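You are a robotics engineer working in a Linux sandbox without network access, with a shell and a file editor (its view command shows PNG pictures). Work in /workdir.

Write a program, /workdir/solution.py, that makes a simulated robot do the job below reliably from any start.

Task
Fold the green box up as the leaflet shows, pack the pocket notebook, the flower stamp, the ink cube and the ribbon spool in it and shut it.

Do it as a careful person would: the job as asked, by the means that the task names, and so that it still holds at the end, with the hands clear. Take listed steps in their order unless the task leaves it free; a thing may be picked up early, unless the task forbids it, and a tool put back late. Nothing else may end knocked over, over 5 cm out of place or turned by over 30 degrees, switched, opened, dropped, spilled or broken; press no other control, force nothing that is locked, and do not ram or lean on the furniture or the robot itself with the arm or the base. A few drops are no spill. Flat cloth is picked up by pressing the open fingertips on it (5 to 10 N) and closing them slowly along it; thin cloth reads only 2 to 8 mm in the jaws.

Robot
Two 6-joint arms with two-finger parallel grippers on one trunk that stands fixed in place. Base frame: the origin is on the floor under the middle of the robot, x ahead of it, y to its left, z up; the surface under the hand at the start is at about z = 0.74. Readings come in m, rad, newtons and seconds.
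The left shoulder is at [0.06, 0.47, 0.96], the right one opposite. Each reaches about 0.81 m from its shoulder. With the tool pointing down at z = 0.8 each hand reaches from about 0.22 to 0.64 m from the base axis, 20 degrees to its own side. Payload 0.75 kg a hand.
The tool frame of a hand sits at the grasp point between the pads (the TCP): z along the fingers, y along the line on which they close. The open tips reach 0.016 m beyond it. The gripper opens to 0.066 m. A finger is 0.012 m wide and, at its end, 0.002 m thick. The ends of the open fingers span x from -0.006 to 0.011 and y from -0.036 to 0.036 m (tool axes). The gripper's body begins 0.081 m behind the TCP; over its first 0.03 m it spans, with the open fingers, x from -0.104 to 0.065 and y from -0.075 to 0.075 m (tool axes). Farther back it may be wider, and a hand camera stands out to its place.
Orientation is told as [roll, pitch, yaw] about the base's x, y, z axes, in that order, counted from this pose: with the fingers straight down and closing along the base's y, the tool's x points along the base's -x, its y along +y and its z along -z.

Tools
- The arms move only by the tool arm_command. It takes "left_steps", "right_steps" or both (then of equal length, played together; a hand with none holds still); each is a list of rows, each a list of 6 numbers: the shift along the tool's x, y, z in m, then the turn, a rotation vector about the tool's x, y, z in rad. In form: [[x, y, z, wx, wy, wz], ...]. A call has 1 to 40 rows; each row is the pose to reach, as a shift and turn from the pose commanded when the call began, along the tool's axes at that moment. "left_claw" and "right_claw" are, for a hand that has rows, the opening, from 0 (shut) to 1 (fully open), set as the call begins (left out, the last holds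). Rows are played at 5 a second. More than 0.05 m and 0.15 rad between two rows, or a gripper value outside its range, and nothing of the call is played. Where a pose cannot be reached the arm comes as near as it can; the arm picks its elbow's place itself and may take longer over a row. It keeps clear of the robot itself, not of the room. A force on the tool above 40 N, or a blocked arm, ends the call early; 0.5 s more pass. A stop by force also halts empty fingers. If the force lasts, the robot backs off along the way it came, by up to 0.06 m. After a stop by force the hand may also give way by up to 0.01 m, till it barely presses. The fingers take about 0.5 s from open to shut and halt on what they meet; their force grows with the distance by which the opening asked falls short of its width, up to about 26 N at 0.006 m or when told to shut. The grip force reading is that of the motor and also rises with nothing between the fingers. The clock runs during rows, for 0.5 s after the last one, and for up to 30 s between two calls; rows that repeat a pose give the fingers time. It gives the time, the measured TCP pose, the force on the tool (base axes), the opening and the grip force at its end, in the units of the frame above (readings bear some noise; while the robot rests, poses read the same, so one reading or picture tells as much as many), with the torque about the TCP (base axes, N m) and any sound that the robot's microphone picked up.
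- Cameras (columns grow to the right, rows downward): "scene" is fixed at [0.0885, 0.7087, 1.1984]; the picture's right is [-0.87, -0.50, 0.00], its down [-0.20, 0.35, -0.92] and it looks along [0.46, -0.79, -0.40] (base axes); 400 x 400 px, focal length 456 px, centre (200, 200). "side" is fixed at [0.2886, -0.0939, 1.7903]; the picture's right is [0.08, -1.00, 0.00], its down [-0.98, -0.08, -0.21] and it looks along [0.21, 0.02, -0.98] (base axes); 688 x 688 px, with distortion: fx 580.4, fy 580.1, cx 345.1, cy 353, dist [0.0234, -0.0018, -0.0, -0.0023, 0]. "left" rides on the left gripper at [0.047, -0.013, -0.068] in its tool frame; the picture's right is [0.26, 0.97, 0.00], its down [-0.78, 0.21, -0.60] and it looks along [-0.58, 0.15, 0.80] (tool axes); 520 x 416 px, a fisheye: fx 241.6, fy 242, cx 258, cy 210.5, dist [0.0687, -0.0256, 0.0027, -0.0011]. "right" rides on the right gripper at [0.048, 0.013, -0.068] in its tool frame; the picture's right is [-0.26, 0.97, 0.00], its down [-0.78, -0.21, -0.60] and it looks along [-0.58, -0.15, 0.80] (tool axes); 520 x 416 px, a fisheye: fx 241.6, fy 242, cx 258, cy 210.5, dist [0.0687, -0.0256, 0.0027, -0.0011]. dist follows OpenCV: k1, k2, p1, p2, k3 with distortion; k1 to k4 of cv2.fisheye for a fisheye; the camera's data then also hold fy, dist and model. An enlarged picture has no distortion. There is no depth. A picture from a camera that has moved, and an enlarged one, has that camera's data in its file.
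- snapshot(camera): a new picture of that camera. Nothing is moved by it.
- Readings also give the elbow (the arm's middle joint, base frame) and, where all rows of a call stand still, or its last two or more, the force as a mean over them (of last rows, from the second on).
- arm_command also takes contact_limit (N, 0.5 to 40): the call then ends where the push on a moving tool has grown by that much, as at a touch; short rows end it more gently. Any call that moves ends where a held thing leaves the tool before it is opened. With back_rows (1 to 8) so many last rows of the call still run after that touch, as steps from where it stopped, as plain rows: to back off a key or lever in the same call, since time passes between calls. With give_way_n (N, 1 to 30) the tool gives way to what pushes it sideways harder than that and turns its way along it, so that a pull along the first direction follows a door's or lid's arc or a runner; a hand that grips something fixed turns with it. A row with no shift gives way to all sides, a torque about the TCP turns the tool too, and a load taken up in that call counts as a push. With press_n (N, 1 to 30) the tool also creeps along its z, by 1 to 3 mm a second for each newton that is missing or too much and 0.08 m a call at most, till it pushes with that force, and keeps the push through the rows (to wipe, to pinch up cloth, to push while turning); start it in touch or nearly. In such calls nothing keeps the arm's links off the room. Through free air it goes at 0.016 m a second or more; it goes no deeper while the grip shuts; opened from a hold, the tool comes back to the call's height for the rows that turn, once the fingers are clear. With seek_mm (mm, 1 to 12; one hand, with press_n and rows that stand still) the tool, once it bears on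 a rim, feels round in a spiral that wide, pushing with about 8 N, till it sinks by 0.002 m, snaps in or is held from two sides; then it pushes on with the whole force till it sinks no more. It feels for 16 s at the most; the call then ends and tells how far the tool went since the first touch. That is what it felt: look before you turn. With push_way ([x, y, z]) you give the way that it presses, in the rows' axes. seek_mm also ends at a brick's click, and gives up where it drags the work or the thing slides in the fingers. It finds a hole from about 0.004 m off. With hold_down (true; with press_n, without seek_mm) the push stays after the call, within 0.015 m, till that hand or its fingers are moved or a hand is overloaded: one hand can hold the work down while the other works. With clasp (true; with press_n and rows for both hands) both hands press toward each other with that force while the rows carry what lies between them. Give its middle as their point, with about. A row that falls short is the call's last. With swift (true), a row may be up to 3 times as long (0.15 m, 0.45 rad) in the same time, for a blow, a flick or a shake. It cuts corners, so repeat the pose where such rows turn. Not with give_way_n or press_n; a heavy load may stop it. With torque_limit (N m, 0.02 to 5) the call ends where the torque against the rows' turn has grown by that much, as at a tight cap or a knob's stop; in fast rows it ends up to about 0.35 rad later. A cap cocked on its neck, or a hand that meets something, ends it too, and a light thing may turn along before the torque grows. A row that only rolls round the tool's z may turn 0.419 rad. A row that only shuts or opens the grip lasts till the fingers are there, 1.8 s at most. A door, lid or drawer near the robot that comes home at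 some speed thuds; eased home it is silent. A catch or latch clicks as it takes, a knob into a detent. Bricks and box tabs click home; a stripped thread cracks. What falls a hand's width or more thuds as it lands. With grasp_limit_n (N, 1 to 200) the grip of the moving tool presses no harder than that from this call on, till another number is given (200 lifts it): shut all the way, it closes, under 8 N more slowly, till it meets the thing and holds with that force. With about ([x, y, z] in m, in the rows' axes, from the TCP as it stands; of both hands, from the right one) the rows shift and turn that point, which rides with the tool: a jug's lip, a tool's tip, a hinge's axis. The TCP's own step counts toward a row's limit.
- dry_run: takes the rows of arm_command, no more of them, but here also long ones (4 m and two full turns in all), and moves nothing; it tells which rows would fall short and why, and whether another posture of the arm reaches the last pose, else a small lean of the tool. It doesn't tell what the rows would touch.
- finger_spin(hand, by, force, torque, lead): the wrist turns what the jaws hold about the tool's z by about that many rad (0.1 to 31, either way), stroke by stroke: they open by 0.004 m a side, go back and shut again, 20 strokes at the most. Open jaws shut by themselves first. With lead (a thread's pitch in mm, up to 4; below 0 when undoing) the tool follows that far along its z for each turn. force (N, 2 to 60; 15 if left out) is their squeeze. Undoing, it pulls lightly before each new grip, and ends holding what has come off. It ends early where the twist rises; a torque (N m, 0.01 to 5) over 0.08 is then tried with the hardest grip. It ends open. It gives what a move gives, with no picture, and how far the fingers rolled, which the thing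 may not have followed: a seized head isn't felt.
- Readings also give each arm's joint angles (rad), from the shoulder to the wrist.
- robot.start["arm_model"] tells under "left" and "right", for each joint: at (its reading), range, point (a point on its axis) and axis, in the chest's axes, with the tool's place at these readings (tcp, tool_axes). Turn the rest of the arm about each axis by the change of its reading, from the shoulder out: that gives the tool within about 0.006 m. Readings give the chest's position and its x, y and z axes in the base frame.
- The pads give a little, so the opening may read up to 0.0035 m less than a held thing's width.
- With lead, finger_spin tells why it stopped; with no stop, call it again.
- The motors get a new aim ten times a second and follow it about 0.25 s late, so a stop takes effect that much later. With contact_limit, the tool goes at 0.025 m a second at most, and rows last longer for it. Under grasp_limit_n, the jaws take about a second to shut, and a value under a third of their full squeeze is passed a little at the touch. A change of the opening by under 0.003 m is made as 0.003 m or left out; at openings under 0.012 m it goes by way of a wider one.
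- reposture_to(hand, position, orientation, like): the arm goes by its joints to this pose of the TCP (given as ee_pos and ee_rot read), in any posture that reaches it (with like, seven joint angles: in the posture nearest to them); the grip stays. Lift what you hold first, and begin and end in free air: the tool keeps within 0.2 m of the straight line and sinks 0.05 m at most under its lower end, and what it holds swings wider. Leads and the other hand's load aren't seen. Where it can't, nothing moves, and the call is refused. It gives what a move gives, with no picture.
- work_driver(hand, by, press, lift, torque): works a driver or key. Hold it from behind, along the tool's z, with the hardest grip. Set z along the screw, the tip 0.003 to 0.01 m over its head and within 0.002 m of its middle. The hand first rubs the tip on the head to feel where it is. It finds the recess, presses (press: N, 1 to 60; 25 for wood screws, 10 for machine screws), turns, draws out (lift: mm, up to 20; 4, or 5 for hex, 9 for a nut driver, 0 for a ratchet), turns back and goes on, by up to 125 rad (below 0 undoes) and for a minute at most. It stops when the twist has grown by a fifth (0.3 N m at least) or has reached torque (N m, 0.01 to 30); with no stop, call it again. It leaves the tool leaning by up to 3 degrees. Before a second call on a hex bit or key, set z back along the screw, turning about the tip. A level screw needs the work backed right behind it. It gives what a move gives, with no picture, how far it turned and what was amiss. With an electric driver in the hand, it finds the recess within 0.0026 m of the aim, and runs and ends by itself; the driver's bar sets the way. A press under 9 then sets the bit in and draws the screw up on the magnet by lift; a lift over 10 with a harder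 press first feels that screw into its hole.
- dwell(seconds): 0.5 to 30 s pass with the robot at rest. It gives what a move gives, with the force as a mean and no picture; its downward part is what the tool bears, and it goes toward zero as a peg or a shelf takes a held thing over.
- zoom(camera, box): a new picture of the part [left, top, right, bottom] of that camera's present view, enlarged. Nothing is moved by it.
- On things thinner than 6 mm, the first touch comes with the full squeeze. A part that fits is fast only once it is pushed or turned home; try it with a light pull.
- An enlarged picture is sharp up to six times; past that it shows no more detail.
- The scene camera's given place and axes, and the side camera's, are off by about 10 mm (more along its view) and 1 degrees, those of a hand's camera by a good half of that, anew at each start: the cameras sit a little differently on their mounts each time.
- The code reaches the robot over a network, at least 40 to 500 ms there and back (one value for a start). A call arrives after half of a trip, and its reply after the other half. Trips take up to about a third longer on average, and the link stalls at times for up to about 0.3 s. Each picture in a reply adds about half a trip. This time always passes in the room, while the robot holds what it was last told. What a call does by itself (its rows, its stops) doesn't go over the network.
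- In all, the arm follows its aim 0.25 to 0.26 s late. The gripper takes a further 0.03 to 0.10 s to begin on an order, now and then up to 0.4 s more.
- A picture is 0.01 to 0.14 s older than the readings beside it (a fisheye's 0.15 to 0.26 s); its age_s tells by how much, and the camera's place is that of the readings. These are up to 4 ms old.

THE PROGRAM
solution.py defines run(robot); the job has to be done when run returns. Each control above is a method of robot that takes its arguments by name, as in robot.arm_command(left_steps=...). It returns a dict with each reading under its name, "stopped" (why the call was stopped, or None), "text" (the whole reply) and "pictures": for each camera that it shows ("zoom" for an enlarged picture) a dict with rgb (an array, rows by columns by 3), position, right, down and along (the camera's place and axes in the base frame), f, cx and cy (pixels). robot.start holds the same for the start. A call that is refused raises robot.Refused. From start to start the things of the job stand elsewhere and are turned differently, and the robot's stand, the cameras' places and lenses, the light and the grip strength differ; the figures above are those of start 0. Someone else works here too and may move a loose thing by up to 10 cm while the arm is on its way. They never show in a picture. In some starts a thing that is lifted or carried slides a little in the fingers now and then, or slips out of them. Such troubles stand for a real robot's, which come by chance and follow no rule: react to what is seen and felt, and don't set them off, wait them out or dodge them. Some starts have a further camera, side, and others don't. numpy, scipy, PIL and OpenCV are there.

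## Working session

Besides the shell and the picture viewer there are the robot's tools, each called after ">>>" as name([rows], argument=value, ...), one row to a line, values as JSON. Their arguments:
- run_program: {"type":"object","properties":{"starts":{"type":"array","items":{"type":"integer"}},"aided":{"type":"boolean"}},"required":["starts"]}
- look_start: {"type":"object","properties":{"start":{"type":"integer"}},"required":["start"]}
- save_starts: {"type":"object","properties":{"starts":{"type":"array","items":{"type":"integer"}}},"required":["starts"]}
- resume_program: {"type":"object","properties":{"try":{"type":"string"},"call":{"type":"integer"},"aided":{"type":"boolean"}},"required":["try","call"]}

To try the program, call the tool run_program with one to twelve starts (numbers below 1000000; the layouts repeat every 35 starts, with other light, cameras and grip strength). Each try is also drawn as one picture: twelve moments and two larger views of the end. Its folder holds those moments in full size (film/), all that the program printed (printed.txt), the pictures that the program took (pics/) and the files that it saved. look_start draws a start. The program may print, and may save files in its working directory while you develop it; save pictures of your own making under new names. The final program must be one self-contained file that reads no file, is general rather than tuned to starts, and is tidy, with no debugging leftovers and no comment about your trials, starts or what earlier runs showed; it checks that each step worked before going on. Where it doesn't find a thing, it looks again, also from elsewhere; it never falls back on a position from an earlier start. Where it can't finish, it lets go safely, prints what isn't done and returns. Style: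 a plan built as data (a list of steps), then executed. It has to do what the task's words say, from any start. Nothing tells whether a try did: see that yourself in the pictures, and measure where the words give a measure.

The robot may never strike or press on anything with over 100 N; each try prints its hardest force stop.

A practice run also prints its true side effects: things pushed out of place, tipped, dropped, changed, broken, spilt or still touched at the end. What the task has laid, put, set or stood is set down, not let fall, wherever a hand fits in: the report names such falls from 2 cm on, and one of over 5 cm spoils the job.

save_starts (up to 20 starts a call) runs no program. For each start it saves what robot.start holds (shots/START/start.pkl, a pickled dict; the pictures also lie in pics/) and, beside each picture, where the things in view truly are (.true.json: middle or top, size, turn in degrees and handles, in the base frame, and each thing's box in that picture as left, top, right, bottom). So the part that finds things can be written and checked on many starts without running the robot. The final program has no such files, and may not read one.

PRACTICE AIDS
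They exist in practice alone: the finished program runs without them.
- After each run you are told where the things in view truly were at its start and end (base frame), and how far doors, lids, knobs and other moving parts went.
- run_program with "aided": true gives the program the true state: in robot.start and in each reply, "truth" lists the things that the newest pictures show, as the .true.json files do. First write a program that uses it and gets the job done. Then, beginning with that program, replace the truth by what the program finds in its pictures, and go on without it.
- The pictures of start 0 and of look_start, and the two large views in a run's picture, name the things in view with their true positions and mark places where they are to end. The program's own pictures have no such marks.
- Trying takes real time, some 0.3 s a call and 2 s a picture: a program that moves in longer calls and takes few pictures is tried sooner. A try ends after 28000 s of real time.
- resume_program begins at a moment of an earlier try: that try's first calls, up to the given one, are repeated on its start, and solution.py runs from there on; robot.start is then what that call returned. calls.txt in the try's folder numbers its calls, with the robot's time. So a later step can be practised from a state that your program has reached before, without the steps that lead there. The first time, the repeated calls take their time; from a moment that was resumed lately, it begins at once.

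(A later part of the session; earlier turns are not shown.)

```bash
cd /workdir; cat src/a_core.py
```

```text
"""Folds the mailer box as its leaflet shows, packs the four things and shuts the lid.

Lengths are in mm and angles in degrees, except joint angles (rad) and what goes to the robot.
"""
import copy
import itertools
import re
from collections import namedtuple
from contextlib import suppress

import cv2
import numpy as np
from numpy.lib.stride_tricks import sliding_window_view
from scipy.linalg import block_diag
from scipy.ndimage import gaussian_filter1d, map_coordinates
from scipy.spatial.transform import Rotation


class Trouble(Exception):
    """A step did not do what it should."""


# ---------------------------------------------------------------- geometry

X, Y, Z = np.eye(3)


def sin(angle):
    return np.sin(np.radians(angle))


def cos(angle):
    return np.cos(np.radians(angle))


def unit(v):
    return v / (np.linalg.norm(v, axis=-1, keepdims=True) + 1e-12)


def pose(place, axes=np.eye(3)):
    T = np.zeros(np.shape(place)[:-1] + (4, 4))
    T[..., :3, :3], T[..., :3, 3], T[..., 3, 3] = axes, place, 1
    return T


def shift(x, y, z):
    return pose(np.array([x, y, z], float))


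def about(axis, rad):
    """Rotation matrices about the x, y or z axis (0, 1, 2)."""
    i, j = (axis + 1) % 3, (axis + 2) % 3
    R = np.zeros(np.shape(rad) + (3, 3))
    R[..., axis, axis] = 1
    R[..., i, i] = R[..., j, j] = np.cos(rad)
    R[..., j, i] = np.sin(rad)
    R[..., i, j] = -R[..., j, i]
    return R


def turn(axis, angle):
    return pose(np.zeros(3), about(axis, np.radians(angle)))


def nudge(x):
    """The pose of a shift and a rotation vector."""
    return pose(x[:3], Rotation.from_rotvec(x[3:]).as_matrix())


def apart(A, B):
    """The shift and rotation vector that lead from A to B, in A's axes."""
    D = inverse(A) @ B
    return np.r_[D[:3, 3], Rotation.from_matrix(D[:3, :3]).as_rotvec()]


def inverse(T):
    return pose(-T[:3, :3].T @ T[:3, 3], T[:3, :3].T)


def carry(T, points):
    return np.asarray(points, float) @ T[:3, :3].T + T[:3, 3]


def raised(T, height):
    return shift(0, 0, height) @ T


def heading(T):
    return np.degrees(np.arctan2(T[1, 0], T[0, 0]))


def wrap(angle, period=360):
    return (angle + period / 2) % period - period / 2


def parts(A, B, step, swing):
    d = apart(A, B)
    return max(1, int(np.ceil(max(np.linalg.norm(d[:3]) / step, np.degrees(np.linalg.norm(d[3:])) / swing))))


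def line(A, B, count):
    d = apart(A, B)
    return [A @ nudge(d * (i + 1) / count) for i in range(count)]


# ---------------------------------------------------------------- arms

DOWN = np.diag([-1.0, 1, -1, 1])
TIP = np.array([3.5, 0, 16])
OPEN = 66.0
UPPER, BEND, FOREARM, WRIST = np.hypot(60, 300), np.arctan2(60, 300), 300.0, 199.7
LOW = np.array([-3.054, -1.815, 0.035, -3.054, -1.8326, -3.054])
HIGH = np.array([3.054, 1.2217, 3.1067, 3.054, 2.199, 3.054])
LINK_MASS = np.array([0.79, 0.32, 0.41, 0.12, 0.6])
SOFT = np.array([8, 4, 4, 23, 9, 20]) * 1e-3
SAG = np.array([0, 2.7, 1.3, 23, 9, 20]) * 1e-3
STICK = np.array([1.2, 1.0, 7, 2.7, 3.3, 2.2]) * 1e-3
STICK_LOADED = np.array([0, 1.7, 0, 0, 0, 0]) * 1e-3
FINGER_BALLS = np.array([(0, 2, -5, 5), (-1, 6, -21, 10), (-3, 10, -38, 16), (-3, 14, -58, 22), (-3, 15, -82, 24)])
BODY_BALLS = np.array([(9, y, -110, 27) for y in (-58, -30, 0, 30, 58)]
                      + [(-3, 0, -134, 36), (-3, 0, -176, 32), (-3, 0, -216, 42), (-88, 0, -108, 33),
                         (-58, 0, -126, 26), (57, 13, -92, 18), (39, 13, -104, 14)])
FINGERS = 2 * len(FINGER_BALLS)


def tool_reading(reply, name):
    axes = Rotation.from_euler("xyz", reply[name + "_ee_rot"]).as_matrix()
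    return pose(1000 * np.array(reply[name + "_ee_pos"]), axes) @ DOWN


def camera_pose(picture):
    axes = np.stack([picture[name] for name in ("right", "down", "along")], 1)
    return pose(1000 * np.array(picture["position"]), Rotation.from_matrix(axes).as_matrix())


class Hand:
    """One arm. Its poses are those of the point between the fingertips' ends."""

    def __init__(self, name, reply):
        self.name = name
        self.sign = 1 if name == "right" else -1
        self.shoulder = np.array([60.0, -470 * self.sign, 960])
        self.offsets, self.base, self.tip = np.zeros(6), np.eye(4), pose(TIP)
        self.load = None
        self.take(reply)
        self.mount = self.given_mount = inverse(self.reading) @ camera_pose(reply["pictures"][name])
        self.reset(self.read, self.reading)

    def take(self, reply):
        self.reading = tool_reading(reply, self.name)
        self.read = self.solve_as_read(self.reading)
        self.width = 1000 * reply[self.name + "_width"]
        self.squeeze = reply[self.name + "_gripper_force"]
        self.force = np.array(reply[self.name + "_force"])

    def reset(self, goal, sent):
        self.goal, self.sent = goal, sent
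        self.way, self.trim, self.push = np.zeros(6), np.zeros(6), np.zeros(3)

    def links(self, q):
        swing = about(2, self.sign * q[..., 0])
        fore = swing @ about(1, q[..., 1] + q[..., 2])
        roll = fore @ about(2, self.sign * q[..., 3])
        tool = roll @ about(1, q[..., 4]) @ about(2, self.sign * q[..., 5])
        elbow = self.shoulder + UPPER * (swing @ about(1, q[..., 1] + BEND))[..., 2]
        return swing, fore, roll, tool, elbow, elbow + FOREARM * fore[..., 2]

    def as_read(self, q):
        *_, tool, _, wrist = self.links(q)
        return pose(wrist + WRIST * tool[..., 2], tool)

    def solve_as_read(self, T):
        d = T[..., :3, 3] - WRIST * T[..., :3, 2] - self.shoulder
        c = np.clip(((d * d).sum(-1) - UPPER ** 2 - FOREARM ** 2) / (2 * UPPER * FOREARM), -1, 1)
        elbow, swing = np.arccos(c), np.arctan2(d[..., 1], d[..., 0])
        up = (np.arctan2(np.hypot(d[..., 0], d[..., 1]), d[..., 2])
              - np.arctan2(FOREARM * np.sin(elbow), UPPER + FOREARM * c))
        M = np.swapaxes(about(2, swing) @ about(1, up + elbow), -1, -2) @ T[..., :3, :3]
        return np.stack([self.sign * swing, up - BEND, elbow + BEND,
                         self.sign * np.arctan2(M[..., 1, 2], M[..., 0, 2]), np.arccos(np.clip(M[..., 2, 2], -1, 1)),
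                         self.sign * np.arctan2(M[..., 2, 1], -M[..., 2, 0])], -1)

    def at(self, q=None):
        return self.base @ self.as_read((self.read if q is None else q) + self.offsets) @ self.tip

    def camera(self, q):
        return self.base @ self.as_read(q + self.offsets) @ self.mount

    def solve(self, T):
        return self.solve_as_read(inverse(self.base) @ T @ inverse(self.tip)) - self.offsets

    @staticmethod
    def margin(q):
        """How far the postures along a path keep from limits, a stretched elbow and a straight wrist."""
        room = np.minimum(np.minimum(q - LOW, HIGH - q).min(-1), np.minimum(q[..., 4] - 0.2, 0.7 * (q[..., 2] - 0.5)))
        jumps = np.abs(np.diff(q, axis=-2)).max(axis=(-1, -2), initial=0) > 2.5
        return np.where(jumps, -1, room.min(-1))

    def mechanics(self, q):
        """The joint torques of the arm's weight (N m) and the fingertip's motion per joint (m/rad)."""
        swing, fore, roll, tool, elbow, wrist = self.links(q)
        axes = np.array([self.sign * Z, swing[:, 1], swing[:, 1], self.sign * fore[:, 2], roll[:, 1],
                         self.sign * tool[:, 2]])
        pivots = np.array([self.shoulder, self.shoulder, elbow, wrist, wrist, wrist])
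        masses = np.array([0.32 * self.shoulder + 0.68 * elbow, 0.65 * elbow + 0.35 * wrist,
                           0.15 * elbow + 0.85 * wrist, wrist + tool @ [0, 0, 46], wrist + tool @ [-25, 0, 100]])
        levers = (np.cross(masses - pivots[:, None], -Z) * axes[:, None]).sum(-1) / 1000
        weight = (9.81 * LINK_MASS * levers * (np.arange(1, 6) >= np.arange(6)[:, None])).sum(1)
        return weight, np.cross(axes, wrist + (WRIST + TIP[2]) * tool[:, 2] - pivots) / 1000

    def give(self, along):
        """By how many mm the fingertips give way to each newton along a direction."""
        return 1000 * SOFT @ (self.mechanics(self.goal)[1] @ along) ** 2

    def bearing(self, q):
        """The command under which the arm's weight leaves it at q."""
        return self.as_read(q - SAG * self.mechanics(q)[0])

    def aim(self, q, push):
        """The command that brings the soft joints to q, against weight and friction, pushing with push."""
        weight, motion = self.mechanics(q)
        self.way, self.goal = np.clip(self.way + (q - self.goal) / 0.003, -1, 1), q
        friction = (STICK + STICK_LOADED * np.abs(weight - motion @ push)) * self.way
        return self.as_read(q - SAG * weight + friction + self.trim + SOFT * (motion @ push))

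    def balls(self, q, width):
        """Spheres that enclose the fingers, the gripper and the forearm: centres and radii."""
        own = np.concatenate([FINGER_BALLS * [1, side, 1, 1] + [0, side * width / 2, 0, 0] for side in (-1, 1)]
                             + [BODY_BALLS * [1, self.sign, 1, 1]])
        T = self.at(q)
        *_, elbow, wrist = self.links(q + self.offsets)
        share = np.linspace(0.17, 1, 6)[:, None]
        centres = [own[:, :3] @ np.swapaxes(T[..., :3, :3], -1, -2) + T[..., None, :3, 3],
                   wrist[..., None, :] * (1 - share) + elbow[..., None, :] * share]
        return np.concatenate(centres, -2), np.r_[own[:, 3], [45] * 6]


class Rig:
    """Moves the two arms."""

    def __init__(self, robot):
        self.robot, self.clicks = robot, 0
        self.hands = self.left, self.right = [Hand(name, robot.start) for name in ("left", "right")]

    def other(self, hand):
        return self.left if hand is self.right else self.right

    def call(self, control, **arguments):
        try:
            reply = getattr(self.robot, control)(**arguments)
        except self.robot.Refused as refusal:
            raise Trouble(f"{control} was refused: {refusal}")
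        self.clicks += sum(row.count("click") for row in reply["text"].splitlines() if row.startswith("heard"))
        if "left_ee_pos" in reply:
            for hand in self.hands:
                hand.take(reply)
        return reply

    def wait(self, seconds):
        self.call("dwell", seconds=seconds)

    def anchor(self, hand, q=None):
        """Gives the arm an absolute command, from which later rows are counted."""
        q = hand.goal if q is None else q
        T = hand.bearing(q)
        self.call("reposture_to", hand=hand.name, position=(T[:3, 3] / 1000).tolist(),
                  orientation=Rotation.from_matrix((T @ DOWN)[:3, :3]).as_euler("xyz").tolist())
        hand.reset(q, T)

    def play(self, postures, pushes=None, widths=None, **options):
        """Plays equally long lists of postures; a new push sets in over the first three."""
        first = {hand: hand.push for hand in postures}
        for hand, push in (pushes or {}).items():
            hand.push = np.array(push, float)
        for hand, width in (widths or {}).items():
            options[hand.name + "_claw"] = float(np.clip(width / OPEN, 0, 1))
        count = len(next(iter(postures.values())))
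        shares = np.minimum(1, np.arange(1, count + 1) / min(count, 3))
        rows = [{hand: hand.aim(postures[hand][i], first[hand] + share * (hand.push - first[hand])) for hand in postures}
                for i, share in enumerate(shares)]
        for _ in range(count + 4):
            rows = self.send(self.subdivide(rows), options)
            if not rows:
                return
        raise Trouble("the arm keeps stopping")

    @staticmethod
    def subdivide(rows):
        fine = [{hand: hand.sent for hand in rows[0]}]
        for row in rows:
            pieces = max(parts(fine[-1][hand], T, 48, 8.4) for hand, T in row.items())
            fine += [dict(zip(row, poses)) for poses in zip(*[line(fine[-1][hand], T, pieces) for hand, T in row.items()])]
        return fine[1:]

    def send(self, rows, options):
        """Plays as many rows as one call takes and returns those still to play."""
        steps = {hand.name + "_steps": [(apart(hand.sent, row[hand]) / [1e3, 1e3, 1e3, 1, 1, 1]).tolist()
                                        for row in rows[:40]] for hand in rows[0]}
        reply = self.call("arm_command", **steps, **options)
        stopped = reply["stopped"] or "out of reach" in reply["text"] and "fell short of its goal"
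        if not stopped:
            for hand, T in rows[:40][-1].items():
                hand.sent = T
            return rows[40:]
        held, row = {hand: hand.sent for hand in self.hands}, re.search(r"row (\d+)", stopped)
        for hand in self.hands:
            hand.sent = hand.bearing(hand.read)
        if row and "left the tool" in stopped and not any(hand.load for hand in self.hands):
            return [{**held, **poses} for poses in rows[min(int(row[1]), len(rows)) - 1:]]
        for hand in self.hands:
            hand.reset(hand.read, hand.sent)
        raise Trouble("the arm " + re.split(r";| \(the", stopped)[0])

    def move_both(self, paths, pushes=None, widths=None, step=12, swing=4, hold=0, **options):
        """Takes each hand along straight lines through its poses, at step mm and swing degrees a row."""
        postures = {hand: [] for hand in paths}
        last = {hand: hand.at(hand.goal) for hand in paths}
        for poses in zip(*paths.values()):
            count = max(parts(last[hand], T, step, swing) for hand, T in zip(paths, poses))
            for hand, T in zip(paths, poses):
                postures[hand] += list(hand.solve(np.array(line(last[hand], T, count))))
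                last[hand] = T
        for hand in paths:
            postures[hand] += postures[hand][-1:] * hold
            if hand.margin(np.array([hand.goal] + postures[hand])[1:]) < -0.06:
                raise Trouble(f"the {hand.name} arm cannot follow its path")
        self.play(postures, pushes, widths, **options)

    def move(self, hand, *poses, push=None, width=None, **options):
        self.move_both({hand: poses}, None if push is None else {hand: push},
                       None if width is None else {hand: width}, **options)

    def stay(self, hand, rows, **options):
        self.move(hand, hand.at(hand.goal), hold=rows - 1, **options)

    def keep_still(self, hand):
        """Takes away the lead against friction, under which a waiting arm would creep on."""
        hand.way, hand.trim = np.zeros(6), np.zeros(6)
        self.stay(hand, 1)

    @staticmethod
    def gripping(hand, low, high):
        return low < hand.width < high

    @staticmethod
    def miss(hand):
        """The way from the fingertips to their goal."""
        return (hand.at(hand.goal) - hand.at())[:3, 3]

    @staticmethod
    def correct(hand):
        """Learns from the readings how much the next commands must lead."""
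        miss = hand.goal - hand.read
        hand.way = np.where(np.abs(miss) > 0.002, np.sign(miss), hand.way)
        hand.trim = np.clip(hand.trim + 0.7 * miss * (np.abs(miss) > 0.001), -2 * SOFT - 0.03, 2 * SOFT + 0.03)

    def settle(self, hand, tries=3, within=1.2):
        for _ in range(tries):
            if np.linalg.norm(self.miss(hand)) < within:
                break
            self.correct(hand)
            self.stay(hand, 2)

    def ease(self, hand, *poses, **options):
        """A move that takes all push off the hand."""
        hand.trim = np.zeros(6)
        self.move(hand, *poses, push=np.zeros(3), **options)
```

```bash
cd /workdir; cat src/b_box.py src/d_plan.py src/e_watch.py
```

```text
# ---------------------------------------------------------------- the box

CARD = 3.0
Panel = namedtuple("Panel", "parent hinge outward outline")
Block = namedtuple("Block", "name frame low high")


def symmetric(*half):
    return [*half, *[(-x, y) for x, y in reversed(half)]]


def both_sides(name, parent, hinge, outward, outline):
    """A panel on the right of the blank and its mirror image on the left."""
    mirror = np.array([-1, 1])
    return {name.format("right"): Panel(parent.format("right"), hinge, outward, np.array(outline)),
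            name.format("left"): Panel(parent.format("left"), hinge * mirror, outward * mirror,
                                       np.array(outline)[::-1] * mirror)}


def across(name, parent, y, *half):
    return {name: Panel(parent, (0, y), (0, np.sign(y)), np.array(symmetric(*half)))}


# Outlines and creases as they lie in the flat blank: origin in the middle of the base, y toward the lid.
PANELS = {
    "base": Panel(None, (0, 0), (0, 1), np.array(symmetric((86.5, -81.6), (86.5, 81.6)))),
    **both_sides("{} side", "base", (86.5, 0), (1, 0), [(86.5, -78.3), (133.5, -78.3), (133.5, 78.3), (86.5, 78.3)]),
    **both_sides("{} front ear", "{} side", (110.8, -78.3), (0, -1),
                 [(89.8, -137.8), (121.3, -137.8), (131.8, -118), (131.8, -78.3), (89.8, -78.3)]),
    **both_sides("{} back ear", "{} side", (110.8, 78.3), (0, 1),
                 [(89.8, 78.3), (131.8, 78.3), (131.8, 113), (121.3, 132.5), (89.8, 132.5)]),
    **across("front wall", "base", -81.6, (88, -128.6), (88, -81.6)),
    **across("wall top", "front wall", -128.6, (83.5, -135.2), (83.5, -128.6)),
    **across("inner wall", "wall top", -135.2, (30, -180), (32, -182.8), (63, -182.8), (65, -180), (80.7, -180),
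             (83.5, -135.2)),
    **across("back wall", "base", 81.6, (86.5, 81.6), (86.5, 128.6)),
    **across("lid", "back wall", 128.6, (82.1, 128.6), (82.1, 281.7)),
    **both_sides("{} lid wing", "lid", (82.1, 205), (1, 0),
                 [(82.1, 135), (89.5, 136.7), (97.3, 141.5), (105.4, 150.2), (113.5, 163), (121.3, 178),
                  (121.3, 260), (82.1, 275.3)]),
    **across("lid flap", "lid", 281.7, (77, 281.7), (65.7, 320.5)),
}
FRONT_WALLS, LID = ["front wall", "wall top", "inner wall"], ["back wall", "lid"]
CREASED = [name for name in PANELS if name != "base"]
# A crease's frame has x along the crease, y out along the unfolded panel and z out of the inner face.
CREASE = {name: pose(np.r_[p.hinge, 0], np.stack([np.cross([*p.outward, 0], Z), [*p.outward, 0], Z], 1))
          for name, p in PANELS.items()}
OUTLINE = {name: carry(inverse(CREASE[name]), np.c_[p.outline, np.zeros(len(p.outline))]) for name, p in PANELS.items()}
LENGTH = {name: outline[:, 1].max() for name, outline in OUTLINE.items()}
BREADTH = {name: np.ptp(outline[:, 0]) for name, outline in OUTLINE.items()}


def full_height(name, spots, margin=12):
    """Those of the spots along a crease at which its panel has its whole length."""
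    edge = OUTLINE[name][OUTLINE[name][:, 1] > LENGTH[name] - 1, 0]
    return [spot for spot in spots if edge.min() + margin <= spot <= edge.max() - margin]


class Box:
    """Where the box stands and how far each crease is folded."""

    def __init__(self, place):
        self.place = place
        self.angle = dict.fromkeys(PANELS, 0.0)

    def folded(self, angles):
        box = Box(self.place)
        box.angle = {**self.angle, **angles}
        return box

    def pressed(self):
        """The box as it is when a finger holds its lid down on the table."""
        return self.folded({"back wall": 0, "lid": 0})

    def moved(self, place):
        box = Box(place)
        box.angle = dict(self.angle)
        return box

    def side(self):
        """1 if the lid lies to the robot's left, -1 if to its right."""
        return 1 if self.place[1, 1] > 0 else -1

    def crease(self, name):
        parent = PANELS[name].parent
        return self.place if parent is None else self.panel(parent) @ inverse(CREASE[parent]) @ CREASE[name]

    def panel(self, name):
        return self.crease(name) @ turn(0, self.angle[name])

    def blocks(self):
        return [Block(name, self.panel(name), outline.min(0) - Z * CARD / 2, outline.max(0) + Z * CARD / 2)
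                for name, outline in OUTLINE.items()]


# ---------------------------------------------------------------- choosing postures and paths

PLATFORM = Block("platform", np.eye(4), np.array([-500, -700, 0]), np.array([190, 700, 835]))
LEANS = (-25, -15, -8, 0, 8, 15, 25)
Choice = namedtuple("Choice", "score hand options postures")


def finger_shape():
    back = np.repeat(np.arange(0, 60, 1.0), 8)
    across_share, outer = np.resize(np.linspace(0, 1, 4), len(back)), np.resize([0] * 4 + [1] * 4, len(back))
    return np.stack([(1 - across_share) * (-4.75 - 0.35 * back) + across_share * (4.8 + 0.215 * back),
                     np.where(outer, 2.7 + 0.398 * back, 0.095 * back), -back], 1)


FINGER = finger_shape()
SHUT_FINGERS = np.r_[FINGER, FINGER * [1, -1, 1]]


def jaws(crease, along, lean, flip):
    """Poses whose jaws close across a crease: the inner fingertip out from and above it, the hand rolled inward."""
    def at(out, up, roll=0, width=0):
        return (crease @ shift(along, out, up) @ turn(0, roll) @ turn(1, lean)
                @ shift(-4.8 * np.sign(lean), width / 2, 0) @ turn(0, 180) @ turn(2, 180 * flip))
    return at


def leaning(hand, place, lean, spin, bearing=0):
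    """A downward pose at place whose fingers point away from the shoulder by lean."""
    d = place - hand.shoulder
    return pose(place) @ turn(2, np.degrees(np.arctan2(d[1], d[0])) + bearing) @ turn(1, -lean) @ DOWN @ turn(2, spin)


def touching(panel, name, along, out, axes, face=-1):
    """The pose in which shut fingers just touch a panel's outer face (or its inner one: face 1)."""
    T = pose(carry(panel, [along, out, 0]), axes[:3, :3])
    points = carry(inverse(panel) @ T, SHUT_FINGERS)
    over = (np.abs(points[:, 0]) < BREADTH[name] / 2) & (points[:, 1] < LENGTH[name])
    return pose(face * panel[:3, 2] * ((-face * points[over, 2]).max() + CARD / 2)) @ T


def block_gap(block, centres, radii):
    local = carry(inverse(block.frame), centres)
    return (np.linalg.norm(local - np.clip(local, block.low, block.high), axis=-1) - radii).min(-1)


def ball_gap(a, b):
    (pa, ra), (pb, rb) = a, b
    square = (pa * pa).sum(-1)[..., None] + (pb * pb).sum(-1)[..., None, :] - 2 * pa @ np.swapaxes(pb, -1, -2)
    return (np.sqrt(np.maximum(square, 0)) - ra[:, None] - rb).min(axis=(-1, -2))


class Planner(Rig):
    """Keeps the arms off the room, the work and each other."""

    def __init__(self, robot):
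        super().__init__(robot)
        self.table, self.box, self.leaflet, self.things = None, None, None, {}
        self.worst, self.ignored = 1.0, set()

    def obstacles(self, boxes=None):
        boxes = filter(None, [self.box]) if boxes is None else boxes
        return [PLATFORM, *filter(None, [self.leaflet]), *[block for box in boxes for block in box.blocks()],
                *[thing_block(name, place) for name, place in self.things.items() if name not in self.ignored]]

    def clearance(self, hand, q, width, touch=None, boxes=None, other=True):
        """The free room round the hand in each posture. The fingers may touch the table and what touch names."""
        centres, radii = hand.balls(q, width)
        fingers, body = (centres[..., :FINGERS, :], radii[:FINGERS]), (centres[..., FINGERS:, :], radii[FINGERS:])
        low = (centres, radii) if touch is None else body
        room = (low[0][..., 2] - low[1]).min(-1) - TABLE
        for block in self.obstacles(boxes):
            room = np.minimum(room, block_gap(block, *body) + 8 * (block.name in PANELS))
            if touch is None:
                room = np.minimum(room, block_gap(block, *fingers))
            elif block.name not in touch:
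                room = np.minimum(room, 2 * block_gap(block, *fingers) + 4 + 12 * (block.name in PANELS))
        if other:
            second = self.other(hand)
            room = np.minimum(room, ball_gap((centres, radii), second.balls(second.goal, second.width)))
        return room

    def choices(self, hands, path, width, touch, cost=None, boxes=None, stages=None, other=True, room=20, **options):
        """Rates path(hand, **options) for every mix of the options; the best comes first.

        All poses of the path are held against the boxes, or each against its own of the stages.
        """
        mixes = [dict(zip(options, values)) for values in itertools.product(*options.values())]
        found = []
        for hand in hands if mixes else ():
            q = hand.solve(np.array([path(hand, **mix) for mix in mixes]))
            margin = hand.margin(q)
            fit = np.flatnonzero(margin > 0)
            if not len(fit):
                continue
            if stages:
                rooms = np.min([self.clearance(hand, q[fit, k], width, touch, [box], other)
                                for k, box in enumerate(stages)], 0)
            else:
                rooms = self.clearance(hand, q[fit], width, touch, boxes, other).min(-1)
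            found += [Choice(min(margin[i] / 0.2, free / room, 1) - (cost(**mixes[i]) if cost else 0),
                             hand, mixes[i], q[i]) for i, free in zip(fit, rooms) if free > 0]
        if not found:
            raise Trouble("no posture reaches the work")
        return sorted(found, key=lambda choice: -choice.score)

    def choose(self, choices):
        self.worst = min(self.worst, choices[0].score)
        return choices[0]

    def route(self, hand, q, width):
        """A path by the joints to posture q, lifted as far as it has to be."""
        lift = np.array([0, -1, 0, 0, 1, 0])

        def above(posture, height):
            steps = posture + np.arange(0, 0.9, 0.02)[:, None] * lift
            steps = np.clip(steps, LOW + 0.03, HIGH - 0.03)
            return steps[np.argmin(np.abs(hand.at(steps)[:, 2, 3] - height))]

        def rows(*stops):
            return np.concatenate([np.linspace(a, b, int(np.abs((b - a) * [1.2, 1.2, 1, 1, 1, 0.7]).max() / 0.08) + 2)[1:]
                                   for a, b in zip(stops, stops[1:])])

        routes = [rows(hand.goal, q)]
        for between, height in itertools.product(([], [self.rest(hand)]), (90, 130, 180, 240, 300)):
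            routes.append(rows(hand.goal, *[above(p, TABLE + height) for p in (hand.goal, *between, q)], q))
        ends = self.clearance(hand, np.array([hand.goal, q]), width)
        lacks = []
        for postures in routes:
            gone = [np.linalg.norm(hand.at(postures)[:, :3, 3] - hand.at(end)[:3, 3], axis=1) for end in (hand.goal, q)]
            wanted = np.minimum(25, np.minimum(ends[0] + 0.15 * gone[0], ends[1] + 0.15 * gone[1]) - 2)
            room = self.clearance(hand, postures, width)
            lacks.append((wanted - room).max() if (room > np.minimum(3, wanted - 3)).all() else np.inf)
            if lacks[-1] <= 0:
                break
        if min(lacks) == np.inf:
            raise Trouble(f"no free way for the {hand.name} hand")
        return list(routes[np.argmin(lacks)])

    def travel(self, hand, T, width=None):
        q = hand.solve(T) if np.ndim(T) == 2 else T
        hand.trim = np.zeros(6)
        self.play({hand: self.route(hand, q, max(hand.width, width or 0))}, {hand: np.zeros(3)},
                  None if width is None else {hand: width})

    @staticmethod
    def rest(hand):
        return np.array([-0.25, -0.25, 1.6, 0, 1.5, 0])

    def park(self, *hands):
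        for hand in hands or self.hands:
            if np.abs(hand.goal - self.rest(hand)).max() > 0.02:
                self.travel(hand, self.rest(hand))
                self.anchor(hand)


# ---------------------------------------------------------------- looking

CHAINS = ({"back wall": range(0, 91, 15), "lid": (0, 15, 35, 55, 72, 90)},
          {"front wall": (0, 25, 50, 70, 90), "wall top": (0, 40, 77), "inner wall": (0, 30, 60, 80, 103)})


def gaze(hand, target, distance, lean, bearing=0, spin=0):
    """The pose from which the hand's camera has the target in the part of its picture that the fingers leave free."""
    sight = hand.mount[:3, 3] - TIP + distance * np.array([-sin(10), 0, cos(10)])
    return leaning(hand, target, lean, spin, bearing) @ pose(-sight)


def spread_out(choices, start, count):
    """So many postures that differ as much as they can, in a short round from start."""
    postures = np.array([choice.postures[0] for choice in choices])
    chosen = [postures[0]]
    while len(chosen) < min(count, len(postures)):
        gaps = np.linalg.norm((postures[:, None] - chosen) * [3, 3, 2, 1, 1.5, 0.5], axis=-1)
        chosen.append(postures[gaps.min(1).argmax()])
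    while chosen:
        start = chosen.pop(int(np.abs(np.array(chosen) - start).max(1).argmin()))
        yield start


class Watcher(Planner):
    """Finds out with the cameras where everything is."""

    def __init__(self, robot):
        super().__init__(robot)
        self.cameras = robot.start["pictures"]
        self.white, self.corrections, self.calibrated = {}, {}, False

    def correction(self, camera):
        """What leads from a camera's given pose to its true one."""
        if camera in self.corrections:
            return self.corrections[camera]
        hand = getattr(self, camera)
        return hand.camera(hand.read) @ inverse(hand.reading @ hand.given_mount)

    def picture(self, camera, points=None):
        """A new picture, enlarged on the points if there are any."""
        if points is None:
            return self.call("snapshot", camera=camera)["pictures"][camera]
        whole = self.cameras[camera]
        if camera in self.corrections:
            place = self.corrections[camera] @ camera_pose(whole)
        else:
            place = getattr(self, camera).camera(getattr(self, camera).read)
        size = np.array(whole["rgb"].shape[1::-1])
        spots = np.clip(View(whole, place, np.ones(3)).project(points), 0, size)
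        half = size / 2 * np.clip((np.ptp(spots, axis=0) / size).max() + 0.06, 0.25, 1)
        middle = np.clip((spots.min(0) + spots.max(0)) / 2, half, size - half)
        box = np.r_[middle - half, middle + half].round().astype(int).tolist()
        return self.call("zoom", camera=camera, box=box)["pictures"]["zoom"]

    def view(self, camera, points=None, picture=None):
        picture = picture or self.picture(camera, points)
        if self.white.get(camera) is None:
            self.white[camera] = table_colour(picture)
        white = np.array([1.13, 1.04, 0.83]) if self.white[camera] is None else self.white[camera]
        return View(picture, self.correction(camera) @ camera_pose(picture), white)

    def hand_view(self, hand):
        """A view from a hand, with the posture that its picture tells."""
        picture = self.picture(hand.name)
        return hand, hand.solve_as_read(camera_pose(picture) @ inverse(hand.given_mount)), self.view(hand.name, None, picture)

    def visit(self, hand, q):
        self.travel(hand, q, OPEN)
        self.wait(0.5)

    def lookout(self, hand, target, lean=25, distance=280):
        """Takes a hand to where its camera has a good view of the target."""
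        def path(hand, far, slant, bearing):
            return [gaze(hand, target, far, slant, bearing)]

        boxes = [self.box, self.box.folded({"back wall": 85, "lid": 5})][:1 + (self.box.angle["back wall"] > 20)]
        way = self.choices([hand], path, OPEN, None,
                           lambda far, slant, bearing: (far - distance) / 300 + abs(slant - lean) / 80 + abs(bearing) / 150,
                           boxes, room=45, far=distance + np.array([0, 50, 110]), slant=(0, 12, 25, 38, 50),
                           bearing=(-50, -25, 0, 25, 50))[0]
        self.visit(hand, way.postures[0])

    def find_blank(self, views):
        """Takes that guess at the blank's place whose edges the views bear out best."""
        guesses = [search([view], *blank_pattern(), shift(400, 0, TABLE + CARD / 2), (220, 380), 180, 10.0, 6.0)[0]
                   for view in views]
        counts = [sum(place_on_blank(copy.copy(view), Box(guess), 110, 12)[1] for view in views) for guess in guesses]
        if max(counts) < 220:
            raise Trouble("the flat box is not in view")
        self.box = Box(guesses[np.argmax(counts)])

    def calibrate(self, shots):
        """Fits the arms to pictures of the flat blank; returns those that agree."""
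        fingers = [see_fingers(hand, [view for owner, _, view in shots if owner is hand]) for hand in self.hands]
        for reach, swing in ((110, 12), (20, 0)):
            sightings, used = [], []
            for hand, q, view in shots:
                view.place = hand.camera(q)
                information, count = place_on_blank(view, self.box, reach, swing)
                if count > 60:
                    sightings.append((hand, q, inverse(self.box.place) @ view.place, whitening(information, (0.3, 0.001))))
                    used.append((hand, q, view))
            off = fit_arms(self.hands, self.box, sightings, fingers)
        for hand, q, view in shots:
            view.place = hand.camera(q)
        return [shot for shot, miss in zip(used, off) if miss < 2.5]

    def place_fixed_cameras(self):
        """Corrects the fixed cameras by the flat blank; those that show too little of it are left out."""
        corners, views = carry(self.box.place, blank_pattern(40)[0]), []
        for camera in list(self.corrections):
            view = self.view(camera, corners)
            given = view.place
            _, count = place_on_blank(view, self.box, 110, 12)
            if count > 110:
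                self.corrections[camera] = view.place @ inverse(given) @ self.corrections[camera]
                views.append(self.view(camera))
            else:
                del self.corrections[camera]
        return views

    def survey(self):
        """Finds the blank, the leaflet and the table, and learns how the arms and cameras truly lie."""
        self.calibrated, self.box = False, None
        self.corrections = {name: np.eye(4) for name in self.cameras if name not in ("left", "right")}
        for hand in self.hands:
            self.anchor(hand)
        for hand in self.hands:
            hand.offsets, hand.base, hand.mount = np.zeros(6), np.eye(4), hand.given_mount
            self.park(hand)
        fixed = [self.view(camera) for camera in self.corrections]
        for hand in self.hands:
            self.visit(hand, hand.solve(gaze(hand, np.array([390, -60 * hand.sign, TABLE]), 440, 10)))
        shots = [self.hand_view(hand) for hand in self.hands]
        self.find_blank(fixed + [view for *_, view in shots])
        self.calibrate(shots)
        for view in fixed:
            place_on_blank(view, self.box, 110, 12)
        self.leaflet = find_leaflet(fixed + [view for *_, view in shots])
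        if self.leaflet is None:
            raise Trouble("the leaflet is not in view")

        def path(hand, along, far, lean, bearing, spin):
            target = carry(self.box.place, [0, along, 0])
            return [gaze(hand, np.maximum(target, [300, -1e3, 0]), far, lean, bearing, spin)]

        for hand in self.hands:
            self.park(self.other(hand))
            ways = self.choices([hand], path, OPEN, None, room=70, along=(0, 130), far=(250, 330), lean=(0, 20, 40),
                                bearing=(-75, 0, 75), spin=range(0, 360, 45))
            for q in spread_out([way for way in ways if way.score > 0.8] or ways[:20], hand.goal, 9):
                self.visit(hand, q)
                shots.append(self.hand_view(hand))
        self.park()
        shots = self.calibrate(shots)
        if min(sum(owner is hand for owner, _, _ in shots) for hand in self.hands) < 7:
            raise Trouble("the pictures of the flat box do not agree")
        views = self.place_fixed_cameras() + [view for *_, view in shots]
        self.leaflet, self.table = find_leaflet(views) or self.leaflet, find_table(views)
        self.note_things(views, THINGS)
        self.calibrated = True

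    def note_things(self, views, names, area=AREA, gap=2.5):
        """Takes each thing's place from the view that shows it best; returns the names of those not seen."""
        missing = []
        for name in names:
            doubt, place = min((find_thing(view, name, self.table, area, gap) for view in views), key=lambda found: found[0])
            if doubt < 4.5:
                self.things[name] = place if THINGS[name].corners <= 4 else pose(place[:3, 3], self.box.place[:3, :3])
            else:
                missing.append(name)
        return missing

    def seek(self, names):
        """Looks for things from one place after another till all are seen."""
        names = self.note_things([self.view(camera) for camera in self.corrections], names)
        spots = [self.things[name][:3, 3] for name in names if name in self.things] + [self.box.place[:3, 3]]
        for spot in spots + [np.array([x, y, TABLE]) for y in (330, -330, 0) for x in (360, 560)]:
            if not names:
                return
            hand = self.left if spot[1] > 0 else self.right
            self.park(self.other(hand))
            self.lookout(hand, spot, 5, 320)
            names = self.note_things([self.view(hand.name)], names)
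        if names:
            raise Trouble(f"the {names[0]} is nowhere to be seen")

    def box_views(self, hands):
        corners = np.concatenate([carry(self.box.panel(name), OUTLINE[name]) for name in PANELS])
        return [self.view(hand.name) for hand in hands] + [self.view(camera, corners) for camera in self.corrections]

    def look(self, names=(), hands=None):
        """Sees where the box is and how the named creases stand; the hands first go where they see them well."""
        hands = self.hands if hands is None else hands
        names = list(names)
        target = np.mean([carry(self.box.crease(name), [0, 0, 0]) for name in names or ["base"]], 0)
        for hand in sorted(hands, key=lambda hand: hand.at(hand.goal)[2, 3]):
            self.lookout(hand, 0.6 * target + 0.4 * carry(self.box.place, [0, 205 * any("lid" in n for n in names), 20]))
        views = self.box_views(hands)
        self.read_box(views, names)
        self.note_things(views, list(self.things))

    def read_box(self, views, names, reach=130):
        """Fits the box to the views; where it fits badly, also with the front and the lid in any other state."""
        box = self.box.folded({})
        fitting, expected, unexplained = explain(views, box, names, reach)
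        if unexplained or fitting < 0.55 * expected:
            other = self.box.folded({})
            fit = explain(views, other, [name for name in CREASED if name in names + FRONT_WALLS + LID], 130, CHAINS)
            if fit[0] - 0.3 * fit[1] > 1.1 * (fitting - 0.3 * expected) + 20:
                box, (fitting, expected, _) = other, fit
        if fitting < 0.35 * expected + 20:
            raise Trouble("the box does not look as it should")
        self.box = box

    def check_box(self, hand):
        """Makes sure, from where the hand is, that the box has not been moved."""
        views, box = self.box_views([hand]), copy.deepcopy(self.box)
        fitting, expected = sum(fit_box(views, box, {}, (2, 1.2, 0.7)).values())
        if fitting < 0.4 * expected - 10 or np.abs(apart(self.box.place, box.place) / np.repeat([5, 0.04], 3)).max() > 1:
            raise Trouble("the box has been moved")
```

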